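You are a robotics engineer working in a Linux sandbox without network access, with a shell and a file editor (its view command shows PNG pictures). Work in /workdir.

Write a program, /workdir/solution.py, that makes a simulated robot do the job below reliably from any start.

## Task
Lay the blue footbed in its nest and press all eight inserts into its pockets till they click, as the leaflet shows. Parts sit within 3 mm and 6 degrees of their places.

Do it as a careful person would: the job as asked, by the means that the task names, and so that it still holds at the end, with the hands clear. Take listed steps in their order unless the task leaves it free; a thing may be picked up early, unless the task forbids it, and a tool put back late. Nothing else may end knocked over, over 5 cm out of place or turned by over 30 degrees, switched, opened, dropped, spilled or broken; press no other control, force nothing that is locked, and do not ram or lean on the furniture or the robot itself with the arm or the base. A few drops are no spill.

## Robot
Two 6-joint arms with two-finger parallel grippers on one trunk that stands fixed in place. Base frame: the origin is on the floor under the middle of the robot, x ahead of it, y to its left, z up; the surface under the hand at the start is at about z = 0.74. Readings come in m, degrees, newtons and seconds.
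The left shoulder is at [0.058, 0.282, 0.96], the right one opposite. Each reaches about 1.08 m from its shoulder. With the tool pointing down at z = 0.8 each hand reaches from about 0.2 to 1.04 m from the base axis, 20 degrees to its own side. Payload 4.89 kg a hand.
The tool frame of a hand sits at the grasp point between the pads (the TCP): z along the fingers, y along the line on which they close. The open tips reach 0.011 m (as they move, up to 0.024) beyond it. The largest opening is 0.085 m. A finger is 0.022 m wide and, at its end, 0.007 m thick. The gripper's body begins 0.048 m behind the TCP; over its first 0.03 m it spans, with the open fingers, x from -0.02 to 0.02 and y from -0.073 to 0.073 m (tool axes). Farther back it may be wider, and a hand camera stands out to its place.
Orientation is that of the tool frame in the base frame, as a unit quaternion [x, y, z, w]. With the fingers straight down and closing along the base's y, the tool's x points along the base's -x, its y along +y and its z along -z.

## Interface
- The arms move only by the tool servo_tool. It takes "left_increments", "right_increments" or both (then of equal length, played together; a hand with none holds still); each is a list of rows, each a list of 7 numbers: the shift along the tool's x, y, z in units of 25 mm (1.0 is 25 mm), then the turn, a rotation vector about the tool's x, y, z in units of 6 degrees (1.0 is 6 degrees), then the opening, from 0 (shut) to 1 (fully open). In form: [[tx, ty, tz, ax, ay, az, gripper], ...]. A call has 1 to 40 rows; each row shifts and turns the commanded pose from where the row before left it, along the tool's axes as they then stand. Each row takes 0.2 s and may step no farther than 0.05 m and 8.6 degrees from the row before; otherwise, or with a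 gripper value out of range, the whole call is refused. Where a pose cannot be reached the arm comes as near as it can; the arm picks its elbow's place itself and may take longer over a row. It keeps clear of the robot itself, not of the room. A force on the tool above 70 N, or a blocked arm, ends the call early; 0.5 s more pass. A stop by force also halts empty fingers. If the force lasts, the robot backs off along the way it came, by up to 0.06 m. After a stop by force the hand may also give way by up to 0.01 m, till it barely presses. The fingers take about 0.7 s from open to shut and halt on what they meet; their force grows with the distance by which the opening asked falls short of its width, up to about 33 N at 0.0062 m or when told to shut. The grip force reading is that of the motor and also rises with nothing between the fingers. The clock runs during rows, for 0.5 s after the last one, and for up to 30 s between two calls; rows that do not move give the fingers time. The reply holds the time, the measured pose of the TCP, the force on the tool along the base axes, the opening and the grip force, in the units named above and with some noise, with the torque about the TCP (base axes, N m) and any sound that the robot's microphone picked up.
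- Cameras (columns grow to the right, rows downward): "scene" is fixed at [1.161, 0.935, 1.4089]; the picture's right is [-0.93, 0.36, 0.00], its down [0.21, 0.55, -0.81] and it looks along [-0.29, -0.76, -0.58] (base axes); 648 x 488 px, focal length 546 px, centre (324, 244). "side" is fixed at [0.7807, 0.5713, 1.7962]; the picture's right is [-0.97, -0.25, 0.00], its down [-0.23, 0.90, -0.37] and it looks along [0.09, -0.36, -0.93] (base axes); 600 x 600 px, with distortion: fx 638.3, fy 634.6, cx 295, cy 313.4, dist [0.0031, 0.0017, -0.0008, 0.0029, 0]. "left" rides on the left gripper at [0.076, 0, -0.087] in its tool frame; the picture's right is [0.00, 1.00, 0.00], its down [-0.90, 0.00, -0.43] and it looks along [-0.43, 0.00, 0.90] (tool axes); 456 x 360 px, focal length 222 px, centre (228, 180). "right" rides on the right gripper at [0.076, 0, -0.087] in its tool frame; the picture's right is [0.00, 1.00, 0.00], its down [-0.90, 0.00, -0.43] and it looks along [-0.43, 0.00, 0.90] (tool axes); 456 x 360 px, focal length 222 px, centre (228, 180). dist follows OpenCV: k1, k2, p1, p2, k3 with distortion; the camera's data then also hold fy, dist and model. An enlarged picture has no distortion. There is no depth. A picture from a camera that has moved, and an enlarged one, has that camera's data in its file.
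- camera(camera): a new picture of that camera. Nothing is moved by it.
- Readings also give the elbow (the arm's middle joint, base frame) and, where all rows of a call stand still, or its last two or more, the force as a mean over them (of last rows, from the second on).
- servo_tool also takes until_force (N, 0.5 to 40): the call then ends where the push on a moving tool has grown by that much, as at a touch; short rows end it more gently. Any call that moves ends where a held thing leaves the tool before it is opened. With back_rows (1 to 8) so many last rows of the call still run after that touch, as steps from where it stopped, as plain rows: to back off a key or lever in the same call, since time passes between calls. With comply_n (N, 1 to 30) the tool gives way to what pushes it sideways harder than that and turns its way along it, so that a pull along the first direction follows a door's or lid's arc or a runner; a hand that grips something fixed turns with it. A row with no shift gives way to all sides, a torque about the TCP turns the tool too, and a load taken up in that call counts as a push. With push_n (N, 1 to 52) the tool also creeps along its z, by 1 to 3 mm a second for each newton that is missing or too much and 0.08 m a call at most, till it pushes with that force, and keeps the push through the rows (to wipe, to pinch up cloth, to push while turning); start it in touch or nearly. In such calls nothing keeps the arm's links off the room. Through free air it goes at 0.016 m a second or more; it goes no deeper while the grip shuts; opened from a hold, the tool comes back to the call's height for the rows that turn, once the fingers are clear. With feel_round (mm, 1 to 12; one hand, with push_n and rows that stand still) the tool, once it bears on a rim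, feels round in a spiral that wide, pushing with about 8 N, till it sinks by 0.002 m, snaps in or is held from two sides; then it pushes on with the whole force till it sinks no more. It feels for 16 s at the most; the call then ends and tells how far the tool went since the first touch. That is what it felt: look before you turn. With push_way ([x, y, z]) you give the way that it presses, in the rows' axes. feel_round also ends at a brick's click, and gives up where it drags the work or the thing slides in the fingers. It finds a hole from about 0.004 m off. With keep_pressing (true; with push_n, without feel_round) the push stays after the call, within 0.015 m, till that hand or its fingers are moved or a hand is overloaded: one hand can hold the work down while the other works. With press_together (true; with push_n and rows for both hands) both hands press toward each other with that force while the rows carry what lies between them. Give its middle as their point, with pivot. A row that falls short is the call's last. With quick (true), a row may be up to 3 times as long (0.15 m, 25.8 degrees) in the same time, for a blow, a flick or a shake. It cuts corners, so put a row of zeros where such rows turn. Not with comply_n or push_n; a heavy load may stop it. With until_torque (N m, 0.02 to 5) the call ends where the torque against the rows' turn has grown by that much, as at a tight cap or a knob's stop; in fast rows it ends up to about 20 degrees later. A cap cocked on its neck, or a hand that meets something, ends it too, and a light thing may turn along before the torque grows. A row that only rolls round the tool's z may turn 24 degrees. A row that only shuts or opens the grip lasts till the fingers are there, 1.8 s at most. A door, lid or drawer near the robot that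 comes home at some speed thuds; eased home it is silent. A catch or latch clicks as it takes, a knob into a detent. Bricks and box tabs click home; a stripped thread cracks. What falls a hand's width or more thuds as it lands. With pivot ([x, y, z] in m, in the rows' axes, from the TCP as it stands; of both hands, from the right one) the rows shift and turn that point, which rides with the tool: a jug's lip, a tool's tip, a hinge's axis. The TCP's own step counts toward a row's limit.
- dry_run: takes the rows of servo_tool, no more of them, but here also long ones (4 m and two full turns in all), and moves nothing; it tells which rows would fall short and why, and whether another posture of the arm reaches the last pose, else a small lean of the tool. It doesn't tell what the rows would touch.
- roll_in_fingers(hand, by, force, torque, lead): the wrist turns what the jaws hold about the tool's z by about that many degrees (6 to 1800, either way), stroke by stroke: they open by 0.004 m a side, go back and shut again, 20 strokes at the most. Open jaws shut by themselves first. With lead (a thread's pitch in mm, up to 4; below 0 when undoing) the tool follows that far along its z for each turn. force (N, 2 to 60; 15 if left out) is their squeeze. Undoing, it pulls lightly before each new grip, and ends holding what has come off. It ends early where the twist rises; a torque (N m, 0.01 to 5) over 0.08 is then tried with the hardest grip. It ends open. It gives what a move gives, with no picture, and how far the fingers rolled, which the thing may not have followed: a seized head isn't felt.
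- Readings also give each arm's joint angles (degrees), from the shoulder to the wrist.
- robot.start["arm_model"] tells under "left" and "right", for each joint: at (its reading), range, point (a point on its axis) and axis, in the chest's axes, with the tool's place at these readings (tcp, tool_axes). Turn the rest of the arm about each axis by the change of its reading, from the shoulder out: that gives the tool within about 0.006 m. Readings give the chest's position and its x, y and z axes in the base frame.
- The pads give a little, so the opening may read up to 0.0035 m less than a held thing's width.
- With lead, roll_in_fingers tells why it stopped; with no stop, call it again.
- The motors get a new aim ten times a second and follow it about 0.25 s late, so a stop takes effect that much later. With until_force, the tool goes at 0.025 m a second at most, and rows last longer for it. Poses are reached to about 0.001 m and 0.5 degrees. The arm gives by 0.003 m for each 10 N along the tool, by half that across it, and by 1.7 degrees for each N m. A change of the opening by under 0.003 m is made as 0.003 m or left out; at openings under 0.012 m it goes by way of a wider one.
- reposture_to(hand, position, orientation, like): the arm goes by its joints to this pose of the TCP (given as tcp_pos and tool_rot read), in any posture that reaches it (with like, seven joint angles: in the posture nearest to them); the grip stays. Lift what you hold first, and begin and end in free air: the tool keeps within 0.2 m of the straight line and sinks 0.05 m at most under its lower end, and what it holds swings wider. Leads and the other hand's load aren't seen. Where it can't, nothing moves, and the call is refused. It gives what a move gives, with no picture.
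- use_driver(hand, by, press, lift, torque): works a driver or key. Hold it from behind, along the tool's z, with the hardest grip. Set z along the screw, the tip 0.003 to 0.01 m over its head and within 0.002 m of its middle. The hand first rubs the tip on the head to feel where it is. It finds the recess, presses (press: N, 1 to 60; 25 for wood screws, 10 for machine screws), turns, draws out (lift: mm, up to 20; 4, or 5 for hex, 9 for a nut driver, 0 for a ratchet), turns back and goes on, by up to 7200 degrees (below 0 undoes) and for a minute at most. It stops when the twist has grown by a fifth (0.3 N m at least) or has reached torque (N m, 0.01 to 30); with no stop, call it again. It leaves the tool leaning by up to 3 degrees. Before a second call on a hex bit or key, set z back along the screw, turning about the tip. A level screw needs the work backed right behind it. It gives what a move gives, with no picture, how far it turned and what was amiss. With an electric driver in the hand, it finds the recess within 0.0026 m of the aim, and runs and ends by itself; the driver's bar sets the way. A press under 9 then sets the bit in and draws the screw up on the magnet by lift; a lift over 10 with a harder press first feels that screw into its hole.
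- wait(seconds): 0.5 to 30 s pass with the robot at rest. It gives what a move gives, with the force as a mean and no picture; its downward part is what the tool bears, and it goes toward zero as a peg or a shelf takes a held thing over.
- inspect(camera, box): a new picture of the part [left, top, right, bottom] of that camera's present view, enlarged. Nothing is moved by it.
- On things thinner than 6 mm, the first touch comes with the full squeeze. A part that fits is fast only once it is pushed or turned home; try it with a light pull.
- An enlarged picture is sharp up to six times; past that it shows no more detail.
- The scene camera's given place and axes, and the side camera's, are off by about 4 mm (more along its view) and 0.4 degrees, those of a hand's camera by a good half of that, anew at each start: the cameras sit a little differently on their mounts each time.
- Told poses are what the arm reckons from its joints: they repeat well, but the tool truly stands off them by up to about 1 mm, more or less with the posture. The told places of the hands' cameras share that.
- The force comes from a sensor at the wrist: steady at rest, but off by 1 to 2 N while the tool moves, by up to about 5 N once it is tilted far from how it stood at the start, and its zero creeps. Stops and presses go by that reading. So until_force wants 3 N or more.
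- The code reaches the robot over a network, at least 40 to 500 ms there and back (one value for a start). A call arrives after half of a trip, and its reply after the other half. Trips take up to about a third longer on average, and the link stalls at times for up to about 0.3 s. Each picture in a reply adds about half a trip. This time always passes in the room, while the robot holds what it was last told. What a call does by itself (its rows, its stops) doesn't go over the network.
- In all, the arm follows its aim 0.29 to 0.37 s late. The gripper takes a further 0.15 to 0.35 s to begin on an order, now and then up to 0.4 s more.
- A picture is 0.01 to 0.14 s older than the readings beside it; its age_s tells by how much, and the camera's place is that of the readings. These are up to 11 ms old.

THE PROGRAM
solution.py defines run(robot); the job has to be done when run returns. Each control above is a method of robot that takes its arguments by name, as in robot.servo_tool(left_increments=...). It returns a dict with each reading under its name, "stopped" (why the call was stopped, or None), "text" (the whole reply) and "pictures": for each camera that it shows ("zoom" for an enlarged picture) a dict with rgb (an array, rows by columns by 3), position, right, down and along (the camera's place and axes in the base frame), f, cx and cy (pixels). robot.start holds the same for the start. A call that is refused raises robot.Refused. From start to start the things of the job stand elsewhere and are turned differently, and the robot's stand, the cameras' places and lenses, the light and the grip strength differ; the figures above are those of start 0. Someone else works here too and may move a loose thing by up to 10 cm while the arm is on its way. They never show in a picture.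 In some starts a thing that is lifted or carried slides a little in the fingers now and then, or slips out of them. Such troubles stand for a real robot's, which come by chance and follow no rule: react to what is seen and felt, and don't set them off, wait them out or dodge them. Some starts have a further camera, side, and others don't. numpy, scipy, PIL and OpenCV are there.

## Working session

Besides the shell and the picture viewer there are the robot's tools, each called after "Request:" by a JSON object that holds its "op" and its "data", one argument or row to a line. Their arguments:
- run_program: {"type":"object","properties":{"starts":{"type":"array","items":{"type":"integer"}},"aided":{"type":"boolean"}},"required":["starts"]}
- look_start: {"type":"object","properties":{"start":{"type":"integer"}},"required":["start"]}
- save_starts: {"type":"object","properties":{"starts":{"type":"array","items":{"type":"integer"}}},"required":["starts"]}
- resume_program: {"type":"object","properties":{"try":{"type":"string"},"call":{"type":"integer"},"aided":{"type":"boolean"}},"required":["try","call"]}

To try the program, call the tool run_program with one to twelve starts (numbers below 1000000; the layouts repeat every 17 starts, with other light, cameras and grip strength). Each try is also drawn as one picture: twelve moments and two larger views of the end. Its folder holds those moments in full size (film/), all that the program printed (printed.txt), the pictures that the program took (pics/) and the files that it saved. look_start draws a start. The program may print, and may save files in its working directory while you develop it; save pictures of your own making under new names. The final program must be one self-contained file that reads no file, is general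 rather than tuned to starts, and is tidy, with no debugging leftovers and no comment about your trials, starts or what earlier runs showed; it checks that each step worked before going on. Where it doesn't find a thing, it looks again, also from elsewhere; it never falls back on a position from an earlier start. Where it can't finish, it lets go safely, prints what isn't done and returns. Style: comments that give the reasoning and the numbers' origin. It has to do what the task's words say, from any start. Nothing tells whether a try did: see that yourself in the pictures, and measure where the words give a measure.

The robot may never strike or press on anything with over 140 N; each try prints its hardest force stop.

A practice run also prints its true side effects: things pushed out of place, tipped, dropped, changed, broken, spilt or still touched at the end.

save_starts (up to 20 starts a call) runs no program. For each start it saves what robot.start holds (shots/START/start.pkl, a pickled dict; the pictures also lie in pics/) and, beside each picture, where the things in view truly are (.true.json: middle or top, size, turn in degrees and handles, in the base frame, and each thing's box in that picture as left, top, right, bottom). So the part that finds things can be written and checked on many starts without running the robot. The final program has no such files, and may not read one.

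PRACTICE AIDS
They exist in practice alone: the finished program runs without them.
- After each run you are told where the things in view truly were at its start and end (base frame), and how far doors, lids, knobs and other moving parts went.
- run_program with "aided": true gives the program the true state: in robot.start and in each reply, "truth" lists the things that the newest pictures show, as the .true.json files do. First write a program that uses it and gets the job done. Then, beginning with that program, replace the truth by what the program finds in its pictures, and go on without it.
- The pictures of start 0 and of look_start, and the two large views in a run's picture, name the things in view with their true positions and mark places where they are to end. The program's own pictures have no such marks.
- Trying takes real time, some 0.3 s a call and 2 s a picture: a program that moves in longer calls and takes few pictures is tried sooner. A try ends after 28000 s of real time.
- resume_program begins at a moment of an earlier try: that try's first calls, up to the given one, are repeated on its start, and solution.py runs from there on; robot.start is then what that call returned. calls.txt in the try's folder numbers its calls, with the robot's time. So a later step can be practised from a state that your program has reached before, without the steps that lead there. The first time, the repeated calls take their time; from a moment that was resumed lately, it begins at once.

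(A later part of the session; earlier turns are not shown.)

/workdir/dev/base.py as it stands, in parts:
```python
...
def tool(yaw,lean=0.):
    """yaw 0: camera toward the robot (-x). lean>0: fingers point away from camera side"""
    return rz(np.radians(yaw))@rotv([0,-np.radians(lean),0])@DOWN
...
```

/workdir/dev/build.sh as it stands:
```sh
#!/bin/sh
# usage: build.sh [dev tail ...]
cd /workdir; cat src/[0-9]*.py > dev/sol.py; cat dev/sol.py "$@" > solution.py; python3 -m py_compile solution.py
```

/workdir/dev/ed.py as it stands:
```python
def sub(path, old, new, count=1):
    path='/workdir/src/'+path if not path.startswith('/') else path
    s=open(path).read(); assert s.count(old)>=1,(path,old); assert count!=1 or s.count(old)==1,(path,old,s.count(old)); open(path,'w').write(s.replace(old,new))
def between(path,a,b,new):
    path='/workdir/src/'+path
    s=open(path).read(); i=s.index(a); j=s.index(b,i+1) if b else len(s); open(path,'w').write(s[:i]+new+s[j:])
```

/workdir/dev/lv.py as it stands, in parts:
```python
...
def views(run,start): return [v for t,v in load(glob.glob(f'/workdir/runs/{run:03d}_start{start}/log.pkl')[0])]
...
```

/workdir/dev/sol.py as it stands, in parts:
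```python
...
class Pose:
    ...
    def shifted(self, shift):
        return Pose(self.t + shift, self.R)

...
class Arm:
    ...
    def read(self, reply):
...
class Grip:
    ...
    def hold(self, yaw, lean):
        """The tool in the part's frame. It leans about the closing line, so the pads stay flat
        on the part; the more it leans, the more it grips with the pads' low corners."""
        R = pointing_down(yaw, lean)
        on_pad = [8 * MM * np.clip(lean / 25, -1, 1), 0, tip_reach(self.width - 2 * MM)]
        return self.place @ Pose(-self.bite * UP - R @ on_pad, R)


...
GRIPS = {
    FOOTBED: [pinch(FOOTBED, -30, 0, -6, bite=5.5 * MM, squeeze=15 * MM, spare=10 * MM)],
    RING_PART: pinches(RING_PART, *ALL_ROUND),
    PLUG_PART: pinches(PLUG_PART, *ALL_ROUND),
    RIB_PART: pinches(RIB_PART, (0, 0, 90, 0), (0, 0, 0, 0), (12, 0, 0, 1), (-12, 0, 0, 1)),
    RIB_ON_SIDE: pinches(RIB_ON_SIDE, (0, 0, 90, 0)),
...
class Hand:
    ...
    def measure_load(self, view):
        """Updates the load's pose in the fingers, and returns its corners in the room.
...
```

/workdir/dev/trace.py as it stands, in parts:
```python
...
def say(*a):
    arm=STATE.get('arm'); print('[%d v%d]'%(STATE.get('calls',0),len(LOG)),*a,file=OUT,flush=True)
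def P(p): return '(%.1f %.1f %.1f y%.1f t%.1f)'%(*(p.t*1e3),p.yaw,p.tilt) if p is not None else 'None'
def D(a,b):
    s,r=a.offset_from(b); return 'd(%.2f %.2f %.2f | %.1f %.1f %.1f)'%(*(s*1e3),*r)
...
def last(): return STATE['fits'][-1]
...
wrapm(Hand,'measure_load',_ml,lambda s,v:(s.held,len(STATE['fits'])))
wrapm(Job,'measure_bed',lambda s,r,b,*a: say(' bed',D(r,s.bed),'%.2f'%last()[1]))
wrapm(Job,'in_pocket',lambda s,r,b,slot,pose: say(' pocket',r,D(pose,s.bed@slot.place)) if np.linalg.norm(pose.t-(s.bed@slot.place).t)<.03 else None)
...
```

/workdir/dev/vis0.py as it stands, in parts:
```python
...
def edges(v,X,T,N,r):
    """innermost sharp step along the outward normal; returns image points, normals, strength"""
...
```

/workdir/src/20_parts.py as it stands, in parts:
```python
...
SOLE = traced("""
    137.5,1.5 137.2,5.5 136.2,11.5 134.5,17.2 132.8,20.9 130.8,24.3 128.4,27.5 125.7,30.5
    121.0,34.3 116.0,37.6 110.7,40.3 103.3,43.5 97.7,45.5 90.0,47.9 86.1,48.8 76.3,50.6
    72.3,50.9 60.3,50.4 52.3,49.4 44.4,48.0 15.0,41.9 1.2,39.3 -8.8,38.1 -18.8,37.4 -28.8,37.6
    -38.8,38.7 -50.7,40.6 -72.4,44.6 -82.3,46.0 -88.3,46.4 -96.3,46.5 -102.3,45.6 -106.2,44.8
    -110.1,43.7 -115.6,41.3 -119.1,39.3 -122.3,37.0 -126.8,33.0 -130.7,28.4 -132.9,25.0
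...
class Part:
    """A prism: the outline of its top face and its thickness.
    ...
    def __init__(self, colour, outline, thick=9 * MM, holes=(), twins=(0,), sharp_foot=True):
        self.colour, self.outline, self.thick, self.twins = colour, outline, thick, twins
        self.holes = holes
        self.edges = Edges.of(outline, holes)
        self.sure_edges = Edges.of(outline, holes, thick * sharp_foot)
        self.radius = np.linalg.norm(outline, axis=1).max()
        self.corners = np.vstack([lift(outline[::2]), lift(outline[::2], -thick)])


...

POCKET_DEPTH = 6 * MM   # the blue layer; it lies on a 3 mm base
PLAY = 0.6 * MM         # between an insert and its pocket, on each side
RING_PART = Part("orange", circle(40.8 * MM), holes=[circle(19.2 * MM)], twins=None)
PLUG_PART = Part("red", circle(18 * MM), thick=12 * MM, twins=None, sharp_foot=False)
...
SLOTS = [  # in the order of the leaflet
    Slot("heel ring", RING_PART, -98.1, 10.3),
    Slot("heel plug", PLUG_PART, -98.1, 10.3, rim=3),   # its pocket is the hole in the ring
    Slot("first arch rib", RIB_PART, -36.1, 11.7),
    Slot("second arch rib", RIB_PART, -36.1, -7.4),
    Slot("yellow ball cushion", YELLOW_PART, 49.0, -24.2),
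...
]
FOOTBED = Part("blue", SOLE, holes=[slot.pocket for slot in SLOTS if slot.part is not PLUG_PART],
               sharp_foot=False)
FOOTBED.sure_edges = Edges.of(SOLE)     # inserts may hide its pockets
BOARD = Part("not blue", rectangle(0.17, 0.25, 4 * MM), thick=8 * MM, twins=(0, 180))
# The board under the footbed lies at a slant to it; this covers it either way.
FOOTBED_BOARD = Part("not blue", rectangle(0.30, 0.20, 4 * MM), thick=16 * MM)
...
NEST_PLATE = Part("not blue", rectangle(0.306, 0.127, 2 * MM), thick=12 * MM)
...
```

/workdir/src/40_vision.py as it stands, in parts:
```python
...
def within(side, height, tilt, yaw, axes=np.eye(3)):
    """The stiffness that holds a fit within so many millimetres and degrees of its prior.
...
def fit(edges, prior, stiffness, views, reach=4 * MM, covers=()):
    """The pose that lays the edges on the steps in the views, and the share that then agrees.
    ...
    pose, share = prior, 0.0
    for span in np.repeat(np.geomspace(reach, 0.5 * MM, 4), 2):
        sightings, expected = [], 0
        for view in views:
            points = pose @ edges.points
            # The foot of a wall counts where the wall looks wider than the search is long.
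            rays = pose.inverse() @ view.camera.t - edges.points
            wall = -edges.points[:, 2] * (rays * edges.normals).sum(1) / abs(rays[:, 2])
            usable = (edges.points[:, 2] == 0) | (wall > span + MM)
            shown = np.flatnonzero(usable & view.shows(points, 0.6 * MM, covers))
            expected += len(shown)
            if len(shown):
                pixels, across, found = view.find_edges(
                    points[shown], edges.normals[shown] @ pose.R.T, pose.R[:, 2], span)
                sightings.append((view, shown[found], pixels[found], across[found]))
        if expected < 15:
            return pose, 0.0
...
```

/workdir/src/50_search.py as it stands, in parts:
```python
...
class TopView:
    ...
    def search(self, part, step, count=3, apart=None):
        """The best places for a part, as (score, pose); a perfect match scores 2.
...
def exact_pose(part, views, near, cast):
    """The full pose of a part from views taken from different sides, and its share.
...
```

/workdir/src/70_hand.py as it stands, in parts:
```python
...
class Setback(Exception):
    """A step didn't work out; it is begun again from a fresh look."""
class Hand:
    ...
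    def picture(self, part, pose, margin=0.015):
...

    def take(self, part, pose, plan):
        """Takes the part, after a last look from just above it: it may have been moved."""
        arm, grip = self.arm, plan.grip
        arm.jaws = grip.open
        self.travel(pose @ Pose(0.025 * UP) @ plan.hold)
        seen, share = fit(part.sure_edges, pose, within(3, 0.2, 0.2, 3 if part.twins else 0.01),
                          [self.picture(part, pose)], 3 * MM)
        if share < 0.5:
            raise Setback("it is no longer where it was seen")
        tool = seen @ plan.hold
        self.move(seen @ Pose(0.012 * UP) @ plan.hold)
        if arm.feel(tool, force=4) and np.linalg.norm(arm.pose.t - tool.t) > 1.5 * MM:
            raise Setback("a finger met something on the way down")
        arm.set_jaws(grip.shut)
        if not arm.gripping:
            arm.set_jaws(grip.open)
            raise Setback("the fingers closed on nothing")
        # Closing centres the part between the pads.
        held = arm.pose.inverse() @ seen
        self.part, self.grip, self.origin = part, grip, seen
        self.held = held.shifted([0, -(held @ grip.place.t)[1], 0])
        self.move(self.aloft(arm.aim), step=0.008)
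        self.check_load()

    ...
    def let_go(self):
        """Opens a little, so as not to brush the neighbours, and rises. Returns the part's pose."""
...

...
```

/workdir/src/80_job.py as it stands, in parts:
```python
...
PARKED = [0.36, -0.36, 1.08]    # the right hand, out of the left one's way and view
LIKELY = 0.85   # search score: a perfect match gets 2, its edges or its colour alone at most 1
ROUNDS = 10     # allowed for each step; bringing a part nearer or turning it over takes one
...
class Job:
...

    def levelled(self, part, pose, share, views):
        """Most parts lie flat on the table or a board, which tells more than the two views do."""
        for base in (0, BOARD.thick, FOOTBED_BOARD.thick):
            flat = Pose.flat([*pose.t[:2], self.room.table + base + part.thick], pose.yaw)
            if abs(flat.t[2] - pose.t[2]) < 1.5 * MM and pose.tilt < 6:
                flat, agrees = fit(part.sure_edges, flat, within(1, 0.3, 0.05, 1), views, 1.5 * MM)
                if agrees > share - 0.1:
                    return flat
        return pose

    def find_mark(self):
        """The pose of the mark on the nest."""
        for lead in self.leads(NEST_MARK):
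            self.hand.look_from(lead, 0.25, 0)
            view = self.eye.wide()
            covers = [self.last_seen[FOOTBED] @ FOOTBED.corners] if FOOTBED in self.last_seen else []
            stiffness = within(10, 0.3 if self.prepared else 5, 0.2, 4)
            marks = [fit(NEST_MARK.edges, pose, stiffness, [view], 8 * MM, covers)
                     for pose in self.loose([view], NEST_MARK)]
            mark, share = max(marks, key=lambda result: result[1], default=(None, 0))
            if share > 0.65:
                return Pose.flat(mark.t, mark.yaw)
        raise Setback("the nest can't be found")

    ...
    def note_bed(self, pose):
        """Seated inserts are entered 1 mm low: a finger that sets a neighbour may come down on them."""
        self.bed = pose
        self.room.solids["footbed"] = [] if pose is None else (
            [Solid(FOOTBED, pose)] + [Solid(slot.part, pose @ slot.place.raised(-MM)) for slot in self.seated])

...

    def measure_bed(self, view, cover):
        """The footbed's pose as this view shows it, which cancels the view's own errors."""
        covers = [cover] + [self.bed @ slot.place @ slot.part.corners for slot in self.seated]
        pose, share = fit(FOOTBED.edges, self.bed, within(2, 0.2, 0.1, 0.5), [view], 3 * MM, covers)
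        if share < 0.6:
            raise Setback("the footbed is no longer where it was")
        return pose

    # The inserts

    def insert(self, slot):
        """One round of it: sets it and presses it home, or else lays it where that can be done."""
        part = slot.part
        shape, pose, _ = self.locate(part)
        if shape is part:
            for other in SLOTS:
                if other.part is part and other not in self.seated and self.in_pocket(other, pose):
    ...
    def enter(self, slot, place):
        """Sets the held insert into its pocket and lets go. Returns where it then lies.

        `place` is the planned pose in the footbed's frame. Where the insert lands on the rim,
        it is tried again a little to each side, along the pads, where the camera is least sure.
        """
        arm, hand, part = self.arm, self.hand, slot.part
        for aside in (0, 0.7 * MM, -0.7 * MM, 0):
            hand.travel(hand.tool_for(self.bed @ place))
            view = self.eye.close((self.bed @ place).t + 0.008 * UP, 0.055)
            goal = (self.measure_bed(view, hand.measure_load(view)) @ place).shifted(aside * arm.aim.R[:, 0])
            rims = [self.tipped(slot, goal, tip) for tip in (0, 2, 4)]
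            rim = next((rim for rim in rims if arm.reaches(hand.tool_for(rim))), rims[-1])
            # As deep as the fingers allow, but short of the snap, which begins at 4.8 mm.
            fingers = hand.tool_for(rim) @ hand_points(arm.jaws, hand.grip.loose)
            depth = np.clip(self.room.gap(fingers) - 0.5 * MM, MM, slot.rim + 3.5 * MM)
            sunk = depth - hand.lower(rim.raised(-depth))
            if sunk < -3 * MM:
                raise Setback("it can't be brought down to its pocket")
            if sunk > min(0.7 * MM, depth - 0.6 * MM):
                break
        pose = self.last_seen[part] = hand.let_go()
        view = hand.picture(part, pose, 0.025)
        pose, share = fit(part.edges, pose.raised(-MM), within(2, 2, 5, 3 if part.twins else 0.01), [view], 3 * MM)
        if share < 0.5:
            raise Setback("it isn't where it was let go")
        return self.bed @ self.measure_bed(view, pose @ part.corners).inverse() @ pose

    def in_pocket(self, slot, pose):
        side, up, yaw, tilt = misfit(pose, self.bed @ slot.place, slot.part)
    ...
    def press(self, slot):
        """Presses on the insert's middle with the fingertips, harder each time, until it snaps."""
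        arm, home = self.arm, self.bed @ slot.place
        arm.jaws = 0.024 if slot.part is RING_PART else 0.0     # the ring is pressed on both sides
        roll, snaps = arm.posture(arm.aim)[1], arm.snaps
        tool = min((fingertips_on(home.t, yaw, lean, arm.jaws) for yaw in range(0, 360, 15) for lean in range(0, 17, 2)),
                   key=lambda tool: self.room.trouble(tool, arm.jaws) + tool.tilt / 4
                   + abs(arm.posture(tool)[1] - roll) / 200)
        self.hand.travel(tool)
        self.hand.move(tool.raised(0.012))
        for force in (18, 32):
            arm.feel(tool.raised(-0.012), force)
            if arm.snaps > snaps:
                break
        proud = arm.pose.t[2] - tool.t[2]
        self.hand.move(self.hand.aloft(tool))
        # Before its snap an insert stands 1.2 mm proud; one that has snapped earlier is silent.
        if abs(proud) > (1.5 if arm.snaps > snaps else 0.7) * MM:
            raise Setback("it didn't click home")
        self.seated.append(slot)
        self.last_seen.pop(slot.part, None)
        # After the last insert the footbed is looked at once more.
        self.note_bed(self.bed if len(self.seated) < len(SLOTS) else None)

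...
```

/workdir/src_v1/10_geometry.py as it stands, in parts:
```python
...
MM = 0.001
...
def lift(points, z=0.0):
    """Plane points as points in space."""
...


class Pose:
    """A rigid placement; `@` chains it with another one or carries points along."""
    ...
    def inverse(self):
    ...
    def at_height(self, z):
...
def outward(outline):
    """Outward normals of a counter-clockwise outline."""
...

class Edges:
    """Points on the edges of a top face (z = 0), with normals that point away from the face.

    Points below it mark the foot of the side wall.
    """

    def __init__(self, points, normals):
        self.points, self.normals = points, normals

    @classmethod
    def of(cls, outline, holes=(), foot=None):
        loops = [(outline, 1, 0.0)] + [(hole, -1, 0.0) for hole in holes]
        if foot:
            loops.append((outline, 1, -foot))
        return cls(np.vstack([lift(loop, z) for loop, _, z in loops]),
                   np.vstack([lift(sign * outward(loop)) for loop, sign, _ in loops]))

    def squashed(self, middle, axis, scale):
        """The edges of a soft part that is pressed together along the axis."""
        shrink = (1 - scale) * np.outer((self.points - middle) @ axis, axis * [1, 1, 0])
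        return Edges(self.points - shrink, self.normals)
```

View /tmp/a.png

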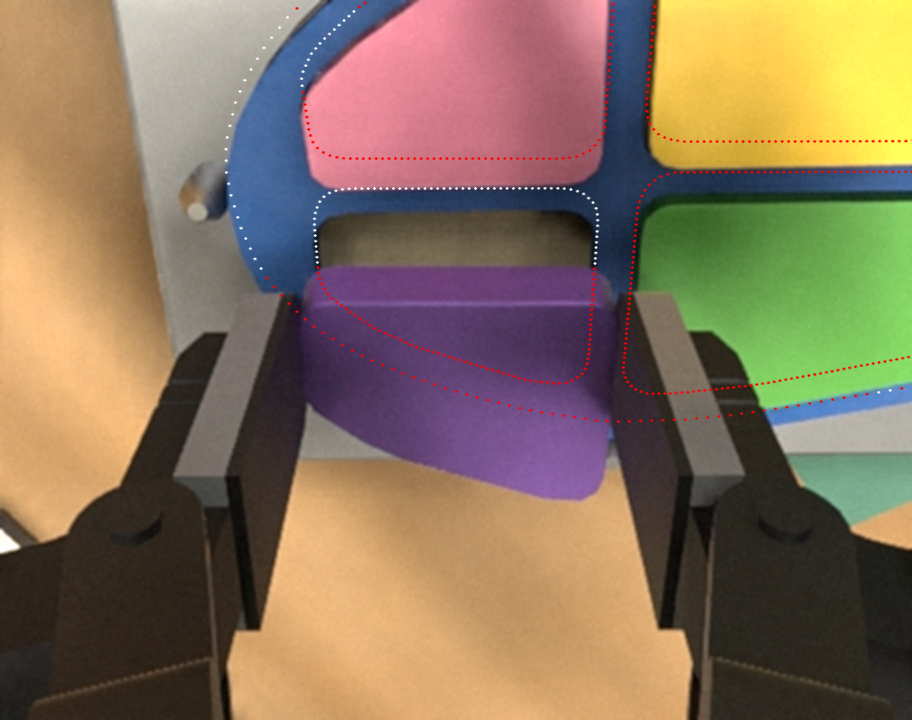

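```bash
cd /workdir/dev && python3 - <<'E'
from ed import *
between('10_geometry.py','class Edges:',None,'''class Edges:
    """Points on the edges of level faces, with normals that point away from the face.

    Points with a `drop` mark the foot of a side wall of that height.
    """

    def __init__(self, points, normals, drop):
        self.points, self.normals, self.drop = points, normals, drop

    @classmethod
    def of(cls, outline, holes=(), foot=0.0, raised=()):
        """The face lies at z = 0; `raised` are the outlines of further faces, with their heights."""
        loops = [(outline, 1, 0.0)] + [(hole, -1, 0.0) for hole in holes] + [(loop, 1, z) for loop, z in raised]
        if foot:
            loops.append((outline, 1, -foot))
        points = np.vstack([lift(loop, z) for loop, _, z in loops])
        return cls(points, np.vstack([lift(sign * outward(loop)) for loop, sign, _ in loops]))

    def squashed(self, middle, axis, scale):
        """The edges of a soft part that is pressed together along the axis."""
        shrink = (1 - scale) * np.outer((self.points - middle) @ axis, axis * [1, 1, 0])
        return Edges(self.points - shrink, self.normals)
'''.replace('''    Points with a `drop` mark the foot of a side wall of that height.
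''','''    Points below z = 0 mark the foot of the side wall.
''').replace('''normals, drop):
        self.points, self.normals, self.drop = points, normals, drop''','''normals):
        self.points, self.normals = points, normals'''))
sub('40_vision.py',"usable = (edges.points[:, 2] == 0) |","usable = (edges.points[:, 2] >= 0) |")
p='20_parts.py'
sub(p,"FOOTBED.sure_edges = Edges.of(SOLE)     # inserts may hide its pockets\n","")
sub(p,'''FOOTBED = Part("blue", SOLE, holes=[slot.pocket for slot in SLOTS if slot.part is not PLUG_PART],
               sharp_foot=False)
''','''FOOTBED = Footbed()
''')
sub(p,'''POCKET_DEPTH = 6 * MM ''','''class Footbed(Part):
    def __init__(self):
        self.slots = [slot for slot in SLOTS if not slot.rim]
        super().__init__("blue", SOLE, holes=[slot.pocket for slot in self.slots], sharp_foot=False)

    def fill(self, seated):
        """Seated inserts hide their pockets' rims, and show their own edges instead."""
        self.sure_edges = Edges.of(
            SOLE, [slot.pocket for slot in self.slots if slot not in seated],
            raised=[(slot.part.outline + slot.place.t[:2], slot.place.t[2]) for slot in seated])


POCKET_DEPTH = 6 * MM ''')
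sub(p,"        self.sure_edges = Edges.of(outline, holes, thick * sharp_foot)","        self.all_edges = Edges.of(outline, holes, thick * sharp_foot)")
for f in ('20_parts.py','50_search.py','70_hand.py','80_job.py'): sub(f,'sure_edges','all_edges',0)
p='80_job.py'
between(p,'    def levelled(','    def find_mark(','''    def levelled(self, part, pose, share, views):
        """Most parts lie flat on something of known height; two views tell it only to a millimetre."""
        if pose.tilt < 6:
            flat, agrees = fit(part.all_edges, Pose.flat(pose.t, pose.yaw), within(1, 1, 0.01, 1), views, 2 * MM)
            if agrees > share - 0.1:
                tops = self.room.table + part.thick + np.array(LEVELS)
                top = min(tops, key=lambda z: abs(z - flat.t[2]))
                return flat.at_height(top) if abs(top - flat.t[2]) < 2.5 * MM else flat
        return pose

''')
sub(p,'''LIKELY = 0.85''','''LEVELS = [0, BOARD.thick, NEST_PLATE.thick, FOOTBED_BOARD.thick, NEST_PLATE.thick + FOOTBED.thick]
LIKELY = 0.85''')
between(p,'    def measure_bed(','    # The inserts','''    def measure_bed(self, view, cover):
        """The footbed's pose as this view shows it, which cancels the view's own errors.

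        Seated inserts give it roughly, since they have play; the rims then give it exactly.
        """
        pose, share = fit(FOOTBED.all_edges, self.bed, within(2, 0.2, 0.1, 0.5), [view], 3 * MM, [cover])
        if share < 0.5:
            raise Setback("the footbed is no longer where it was")
        covers = [cover] + [pose @ slot.place @ slot.part.corners for slot in self.seated]
        return fit(FOOTBED.edges, pose, within(0.3, 0.05, 0.02, 0.1), [view], 0.8 * MM, covers)[0]

''')
sub(p,'''        self.bed = pose
        self.room.solids["footbed"]''','''        self.bed = pose
        FOOTBED.fill(self.seated)
        self.room.solids["footbed"]''')
sub(p,'''        pose = self.last_seen[part] = hand.let_go()
        view = hand.picture(part, pose, 0.025)
        pose, share = fit(part.edges, pose.raised(-MM), within(2, 2, 5, 3 if part.twins else 0.01), [view], 3 * MM)
''','''        pose = self.last_seen[part] = hand.let_go()
        view = hand.picture(part, pose, 0.025)
        # It has dropped to its snap, or else it has stayed where it was let go.
        pose, share = max((fit(part.edges, prior, within(1.5, 1, 4, 3 if part.twins else 0.01), [view], 3 * MM)
                           for prior in (pose.at_height((self.bed @ slot.place).t[2] + SNAP), pose)),
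                          key=lambda result: result[1])
''')
sub(p,"short of the snap, which begins at 4.8 mm.","short of the snap.")
sub(p,"        # Before its snap an insert stands 1.2 mm proud; one that has snapped earlier is silent.\n        if abs(proud) > (1.5 if arm.snaps > snaps else 0.7) * MM:",
      "        # One that has snapped earlier is silent, and is told by its height alone.\n        if abs(proud) > (1.25 if arm.snaps > snaps else 0.6) * SNAP:")
sub('20_parts.py','PLAY = 0.6 * MM ','SNAP = 1.2 * MM         # an insert that has dropped in stands so proud, until it is pressed\nPLAY = 0.6 * MM ')
E
./build.sh dev/trace.py; cat > /tmp/t.py <<'E'
import sys; sys.path.insert(0,'/workdir/dev')
from lv import *
import re
# footbed pose with inserts seated, and measure_bed variants
for run,st in ((13,2),(13,7),(13,9),(12,1),(12,5),(12,16)):
    V=views(run,st); T=open(f'/workdir/runs/{run:03d}_start{st}/trace.txt').read()
    z=float(re.search(r'calibrated \(\S+ \S+ (\S+)',T).group(1))/1e3+.0084
    n=0; bed=None; out=[]
    for l in T.split('\n'):
        m=re.match(r'\[\d+ v(\d+)\] +(.*)',l)
        if not m: continue
        i,t=int(m.group(1))-1,m.group(2)
        if t.startswith('text: heard: snap'): n+=1
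        if t.startswith('exact blue'):
            g=list(map(float,re.findall(r'-?[\d.]+',t))); p=Pose.flat(np.array(g[:3])/1e3,g[3])
            if abs(p.t[2]-z)<.003 and p.t[0]<1:
                FOOTBED.fill(SLOTS[:n]); pose,sh=exact_pose(FOOTBED,V[i-1:i+1],p.t,np.zeros(2,'f'))
                fl,ag=fit(FOOTBED.all_edges,Pose.flat(pose.t,pose.yaw),within(1,1,.01,1),V[i-1:i+1],.002)
                if len(out)<3: out.append(1); print(run,st,n,P(pose),'%.2f'%sh,'flat',P(fl),'%.2f'%ag,'dz %.1f'%((fl.t[2]-z)*1e3))
                if bed is None: bed=fl.at_height(z)
        if t.startswith('in hand') and bed is not None and n>=4 and 'op 6' not in t:
            v=V[i]; part=SLOTS[n].part; FOOTBED.fill(SLOTS[:n])
            h=max((fit(part.all_edges,v.tool@g.hold(y,0).inverse(),within(3,1,2,3),[v],.004) for g in GRIPS[part] for y in (0,180)),key=lambda r:r[1])
            cover=h[0]@part.corners
            p1,s1=fit(FOOTBED.all_edges,bed,within(2,.2,.1,.5),[v],.003,[cover])
            covers=[cover]+[p1@s.place@s.part.corners for s in SLOTS[:n]]
            p2,s2=fit(FOOTBED.edges,p1,within(.3,.05,.02,.1),[v],.0008,covers)
            q=SLOTS[n].place.t
            print('    ',n,'held %.2f'%h[1],np.round((p1@q-bed@q)*1e3,2),'%.2f'%s1,np.round((p2@q-p1@q)*1e3,2),'%.2f'%s2)
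E
python3 /tmp/t.py
```

```text
13 2 0 (891.3 223.2 759.9 y166.0 t0.0) 0.83 flat (891.3 223.2 759.9 y166.0 t0.0) 0.83 dz -0.6
     4 held 0.91 [ 0.12 -0.6  -0.04] 0.92 [0.02 0.01 0.  ] 0.92
     5 held 0.41 [ 0.95 -0.59 -0.06] 0.89 [ 0.    0.02 -0.  ] 0.95
     6 held 0.87 [ 1.65 -0.69  0.04] 0.85 [ 0.01 -0.01  0.  ] 0.88
     7 held 0.75 [ 1.54 -0.71  0.08] 0.83 [ 0.02  0.11 -0.  ] 0.86
13 2 8 (892.6 222.8 760.9 y165.9 t0.1) 0.91 flat (892.6 222.8 760.9 y165.9 t0.0) 0.91 dz 0.4
13 7 0 (841.5 279.6 760.9 y-35.2 t0.4) 0.78 flat (841.6 279.5 761.0 y-35.1 t0.0) 0.77 dz 0.2
     4 held 0.88 [0.84 0.37 0.08] 0.92 [-0.01 -0.01  0.  ] 0.92
     5 held 0.89 [0.92 0.54 0.15] 0.86 [ 0.01 -0.03  0.  ] 0.86
     6 held 0.84 [1.05 0.47 0.04] 0.84 [0.   0.02 0.  ] 0.88
13 7 7 (843.0 279.4 761.5 y-35.2 t0.2) 0.86 flat (843.0 279.4 761.5 y-35.2 t0.0) 0.86 dz 0.7
13 7 7 (842.0 278.2 761.3 y-34.7 t0.0) 0.82 flat (842.0 278.2 761.3 y-34.7 t0.0) 0.82 dz 0.5
     7 held 0.26 [1.27 1.27 0.  ] 0.04 [0.02 0.02 0.  ] 0.18
     7 held 0.27 [-0.16 -0.54  0.  ] 0.08 [ 0.  0. -0.] 0.01
     7 held 0.30 [1.77 1.75 0.01] 0.05 [0.03 0.03 0.  ] 0.21
     7 held 0.29 [-0.7   0.27  0.  ] 0.07 [-0. -0.  0.] 0.02
     7 held 0.90 [1.23 1.11 0.01] 0.70 [-0.1  -0.09 -0.  ] 0.84Traceback (most recent call last):
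  File "/tmp/t.py", line 22, in <module>
    v=V[i]; part=SLOTS[n].part; FOOTBED.fill(SLOTS[:n])
                 ~~~~~^^^
IndexError: list index out of range
```

```bash
cd /workdir/dev && sed -i "s/and n>=4 and/and 8>n>=6 and/" /tmp/t.py && python3 /tmp/t.py | tail -22; python3 - <<'E'
from ed import *
p='80_job.py'
between(p,'    def measure_bed(','    # The inserts','''    def measure_bed(self, view, cover):
        """Takes the footbed's place from the view that shows the insert, so that its errors cancel."""
        pose, share = fit(FOOTBED.all_edges, self.bed, within(2, 0.01, 0.01, 0.5), [view], 3 * MM, [cover])
        if share < 0.5:
            raise Setback("the footbed is no longer where it was")
        self.note_bed(pose)

''')
sub(p,'''            goal = (self.measure_bed(view, hand.measure_load(view)) @ place).shifted(aside * arm.aim.R[:, 0])
''','''            self.measure_bed(view, hand.measure_load(view))
            goal = (self.bed @ place).shifted(aside * arm.aim.R[:, 0])
''')
sub(p,'''        return self.bed @ self.measure_bed(view, pose @ part.corners).inverse() @ pose
''','''        self.measure_bed(view, pose @ part.corners)
        return pose
''')
sub('/workdir/dev/trace.py',"lambda s,r,b,*a: say(' bed',D(r,s.bed),'%.2f'%last()[1]))","lambda s,r,b,*a: say(' bed',D(s.bed,b),'%.2f'%last()[1]),lambda s,*a:s.bed)")
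E
cd /workdir; dev/build.sh dev/trace.py; grep -h lowered runs/013_start[279]/trace.txt | head -0; python3 - <<'E'
import re,glob,numpy as np
A=[]
for f in glob.glob('/workdir/runs/013_start*/trace.txt'):
    T=open(f).read().split('\n')
    for a,b in zip(T,T[1:]):
        if 'lowered' in b and 'feel 3.0 False' in a:
            d=list(map(float,re.search(r'd\((\S+) (\S+) (\S+)',a).groups())); pre=list(map(float,re.search(r'pre \[(.*?)\]',b).group(1).split()))
            A.append(d+pre)
A=np.array(A); print(len(A),A.mean(0).round(2),A.std(0).round(2),[np.corrcoef(A[:,i],A[:,i+3])[0,1].round(2) for i in range(3)],(A[:,:3]-A[:,3:]).std(0).round(2),(A[:,:3]-A[:,3:]).mean(0).round(2))
E
```

```text
13 7 7 (843.0 279.4 761.5 y-35.2 t0.2) 0.86 flat (843.0 279.4 761.5 y-35.2 t0.0) 0.86 dz 0.7
13 7 7 (842.0 278.2 761.3 y-34.7 t0.0) 0.82 flat (842.0 278.2 761.3 y-34.7 t0.0) 0.82 dz 0.5
     7 held 0.26 [1.27 1.27 0.  ] 0.04 [0.02 0.02 0.  ] 0.18
     7 held 0.27 [-0.16 -0.54  0.  ] 0.08 [ 0.  0. -0.] 0.01
     7 held 0.30 [1.77 1.75 0.01] 0.05 [0.03 0.03 0.  ] 0.21
     7 held 0.29 [-0.7   0.27  0.  ] 0.07 [-0. -0.  0.] 0.02
     7 held 0.90 [1.23 1.11 0.01] 0.70 [-0.1  -0.09 -0.  ] 0.84
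13 9 0 (858.4 179.1 761.9 y-76.9 t0.2) 0.77 flat (858.4 179.0 761.9 y-76.9 t0.0) 0.77 dz 0.3
     6 held 0.73 [ 2.02 -0.42  0.06] 0.81 [0.05 0.   0.  ] 0.87
     7 held 0.77 [ 2.09 -0.19  0.1 ] 0.78 [-0.   -0.02  0.  ] 0.84
13 9 7 (859.7 178.8 762.0 y-76.2 t0.2) 0.85 flat (859.7 178.8 761.9 y-76.1 t0.0) 0.85 dz 0.3
     7 held 0.90 [ 2.04 -0.13  0.05] 0.79 [-0.07 -0.02 -0.  ] 0.85
13 9 8 (859.5 178.6 762.0 y-76.2 t0.3) 0.86 flat (859.5 178.5 761.9 y-76.1 t0.0) 0.86 dz 0.3
12 1 0 (778.5 280.4 759.9 y140.1 t0.5) 0.88 flat (778.5 280.5 759.8 y140.0 t0.0) 0.87 dz -0.2
     6 held 0.92 [ 0.09 -0.72 -0.07] 0.85 [0.06 0.   0.  ] 0.93
     7 held 0.92 [ 0.07 -0.29 -0.1 ] 0.91 [ 0.11  0.01 -0.  ] 0.93
12 5 0 (865.8 193.7 761.0 y-32.3 t0.3) 0.88 flat (865.9 193.7 760.9 y-32.3 t0.0) 0.88 dz -0.4
     6 held 0.81 [ 1.19  0.1  -0.06] 0.88 [-0.04  0.    0.  ] 0.91
     7 held 0.67 [ 0.42 -0.49 -0.03] 0.86 [ 0.02 -0.04 -0.  ] 0.85
12 16 0 (897.5 233.3 761.2 y-47.7 t0.4) 0.87 flat (897.6 233.3 761.1 y-47.7 t0.0) 0.86 dz 0.3
     6 held 0.41 [ 0.52  0.33 -0.12] 0.91 [-0.01  0.04 -0.01] 0.93
     7 held 0.61 [ 0.1   0.86 -0.11] 0.87 [ 0.02  0.04 -0.  ] 0.87
26 [ 0.08 -0.    0.6   0.04  0.07  0.18] [0.36 0.29 0.5  0.33 0.38 0.3 ] [np.float64(0.72), np.float64(0.69), np.float64(0.12)] [0.26 0.28 0.55] [ 0.04 -0.07  0.42]
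```

```bash
cd /workdir && ls && ls src && wc -l src/* && ls runs | tail -20
```

```text
__pycache__
dev
lsstarts.py
pics
runs
shots
solution.py
src
src_v1
start0
00_head.py
10_geometry.py
20_parts.py
30_arm.py
40_vision.py
50_search.py
60_plan.py
70_hand.py
80_job.py
    9 src/00_head.py
  131 src/10_geometry.py
  119 src/20_parts.py
  121 src/30_arm.py
  205 src/40_vision.py
  181 src/50_search.py
  183 src/60_plan.py
  163 src/70_hand.py
  457 src/80_job.py
 1569 total
008_start4
008_start6
008_start8
009_start0
010_start0
011_start0
012_start1
012_start12
012_start16
012_start2
012_start3
012_start4
012_start5
012_start8
013_start12
013_start2
013_start3
013_start6
013_start7
013_start9
```

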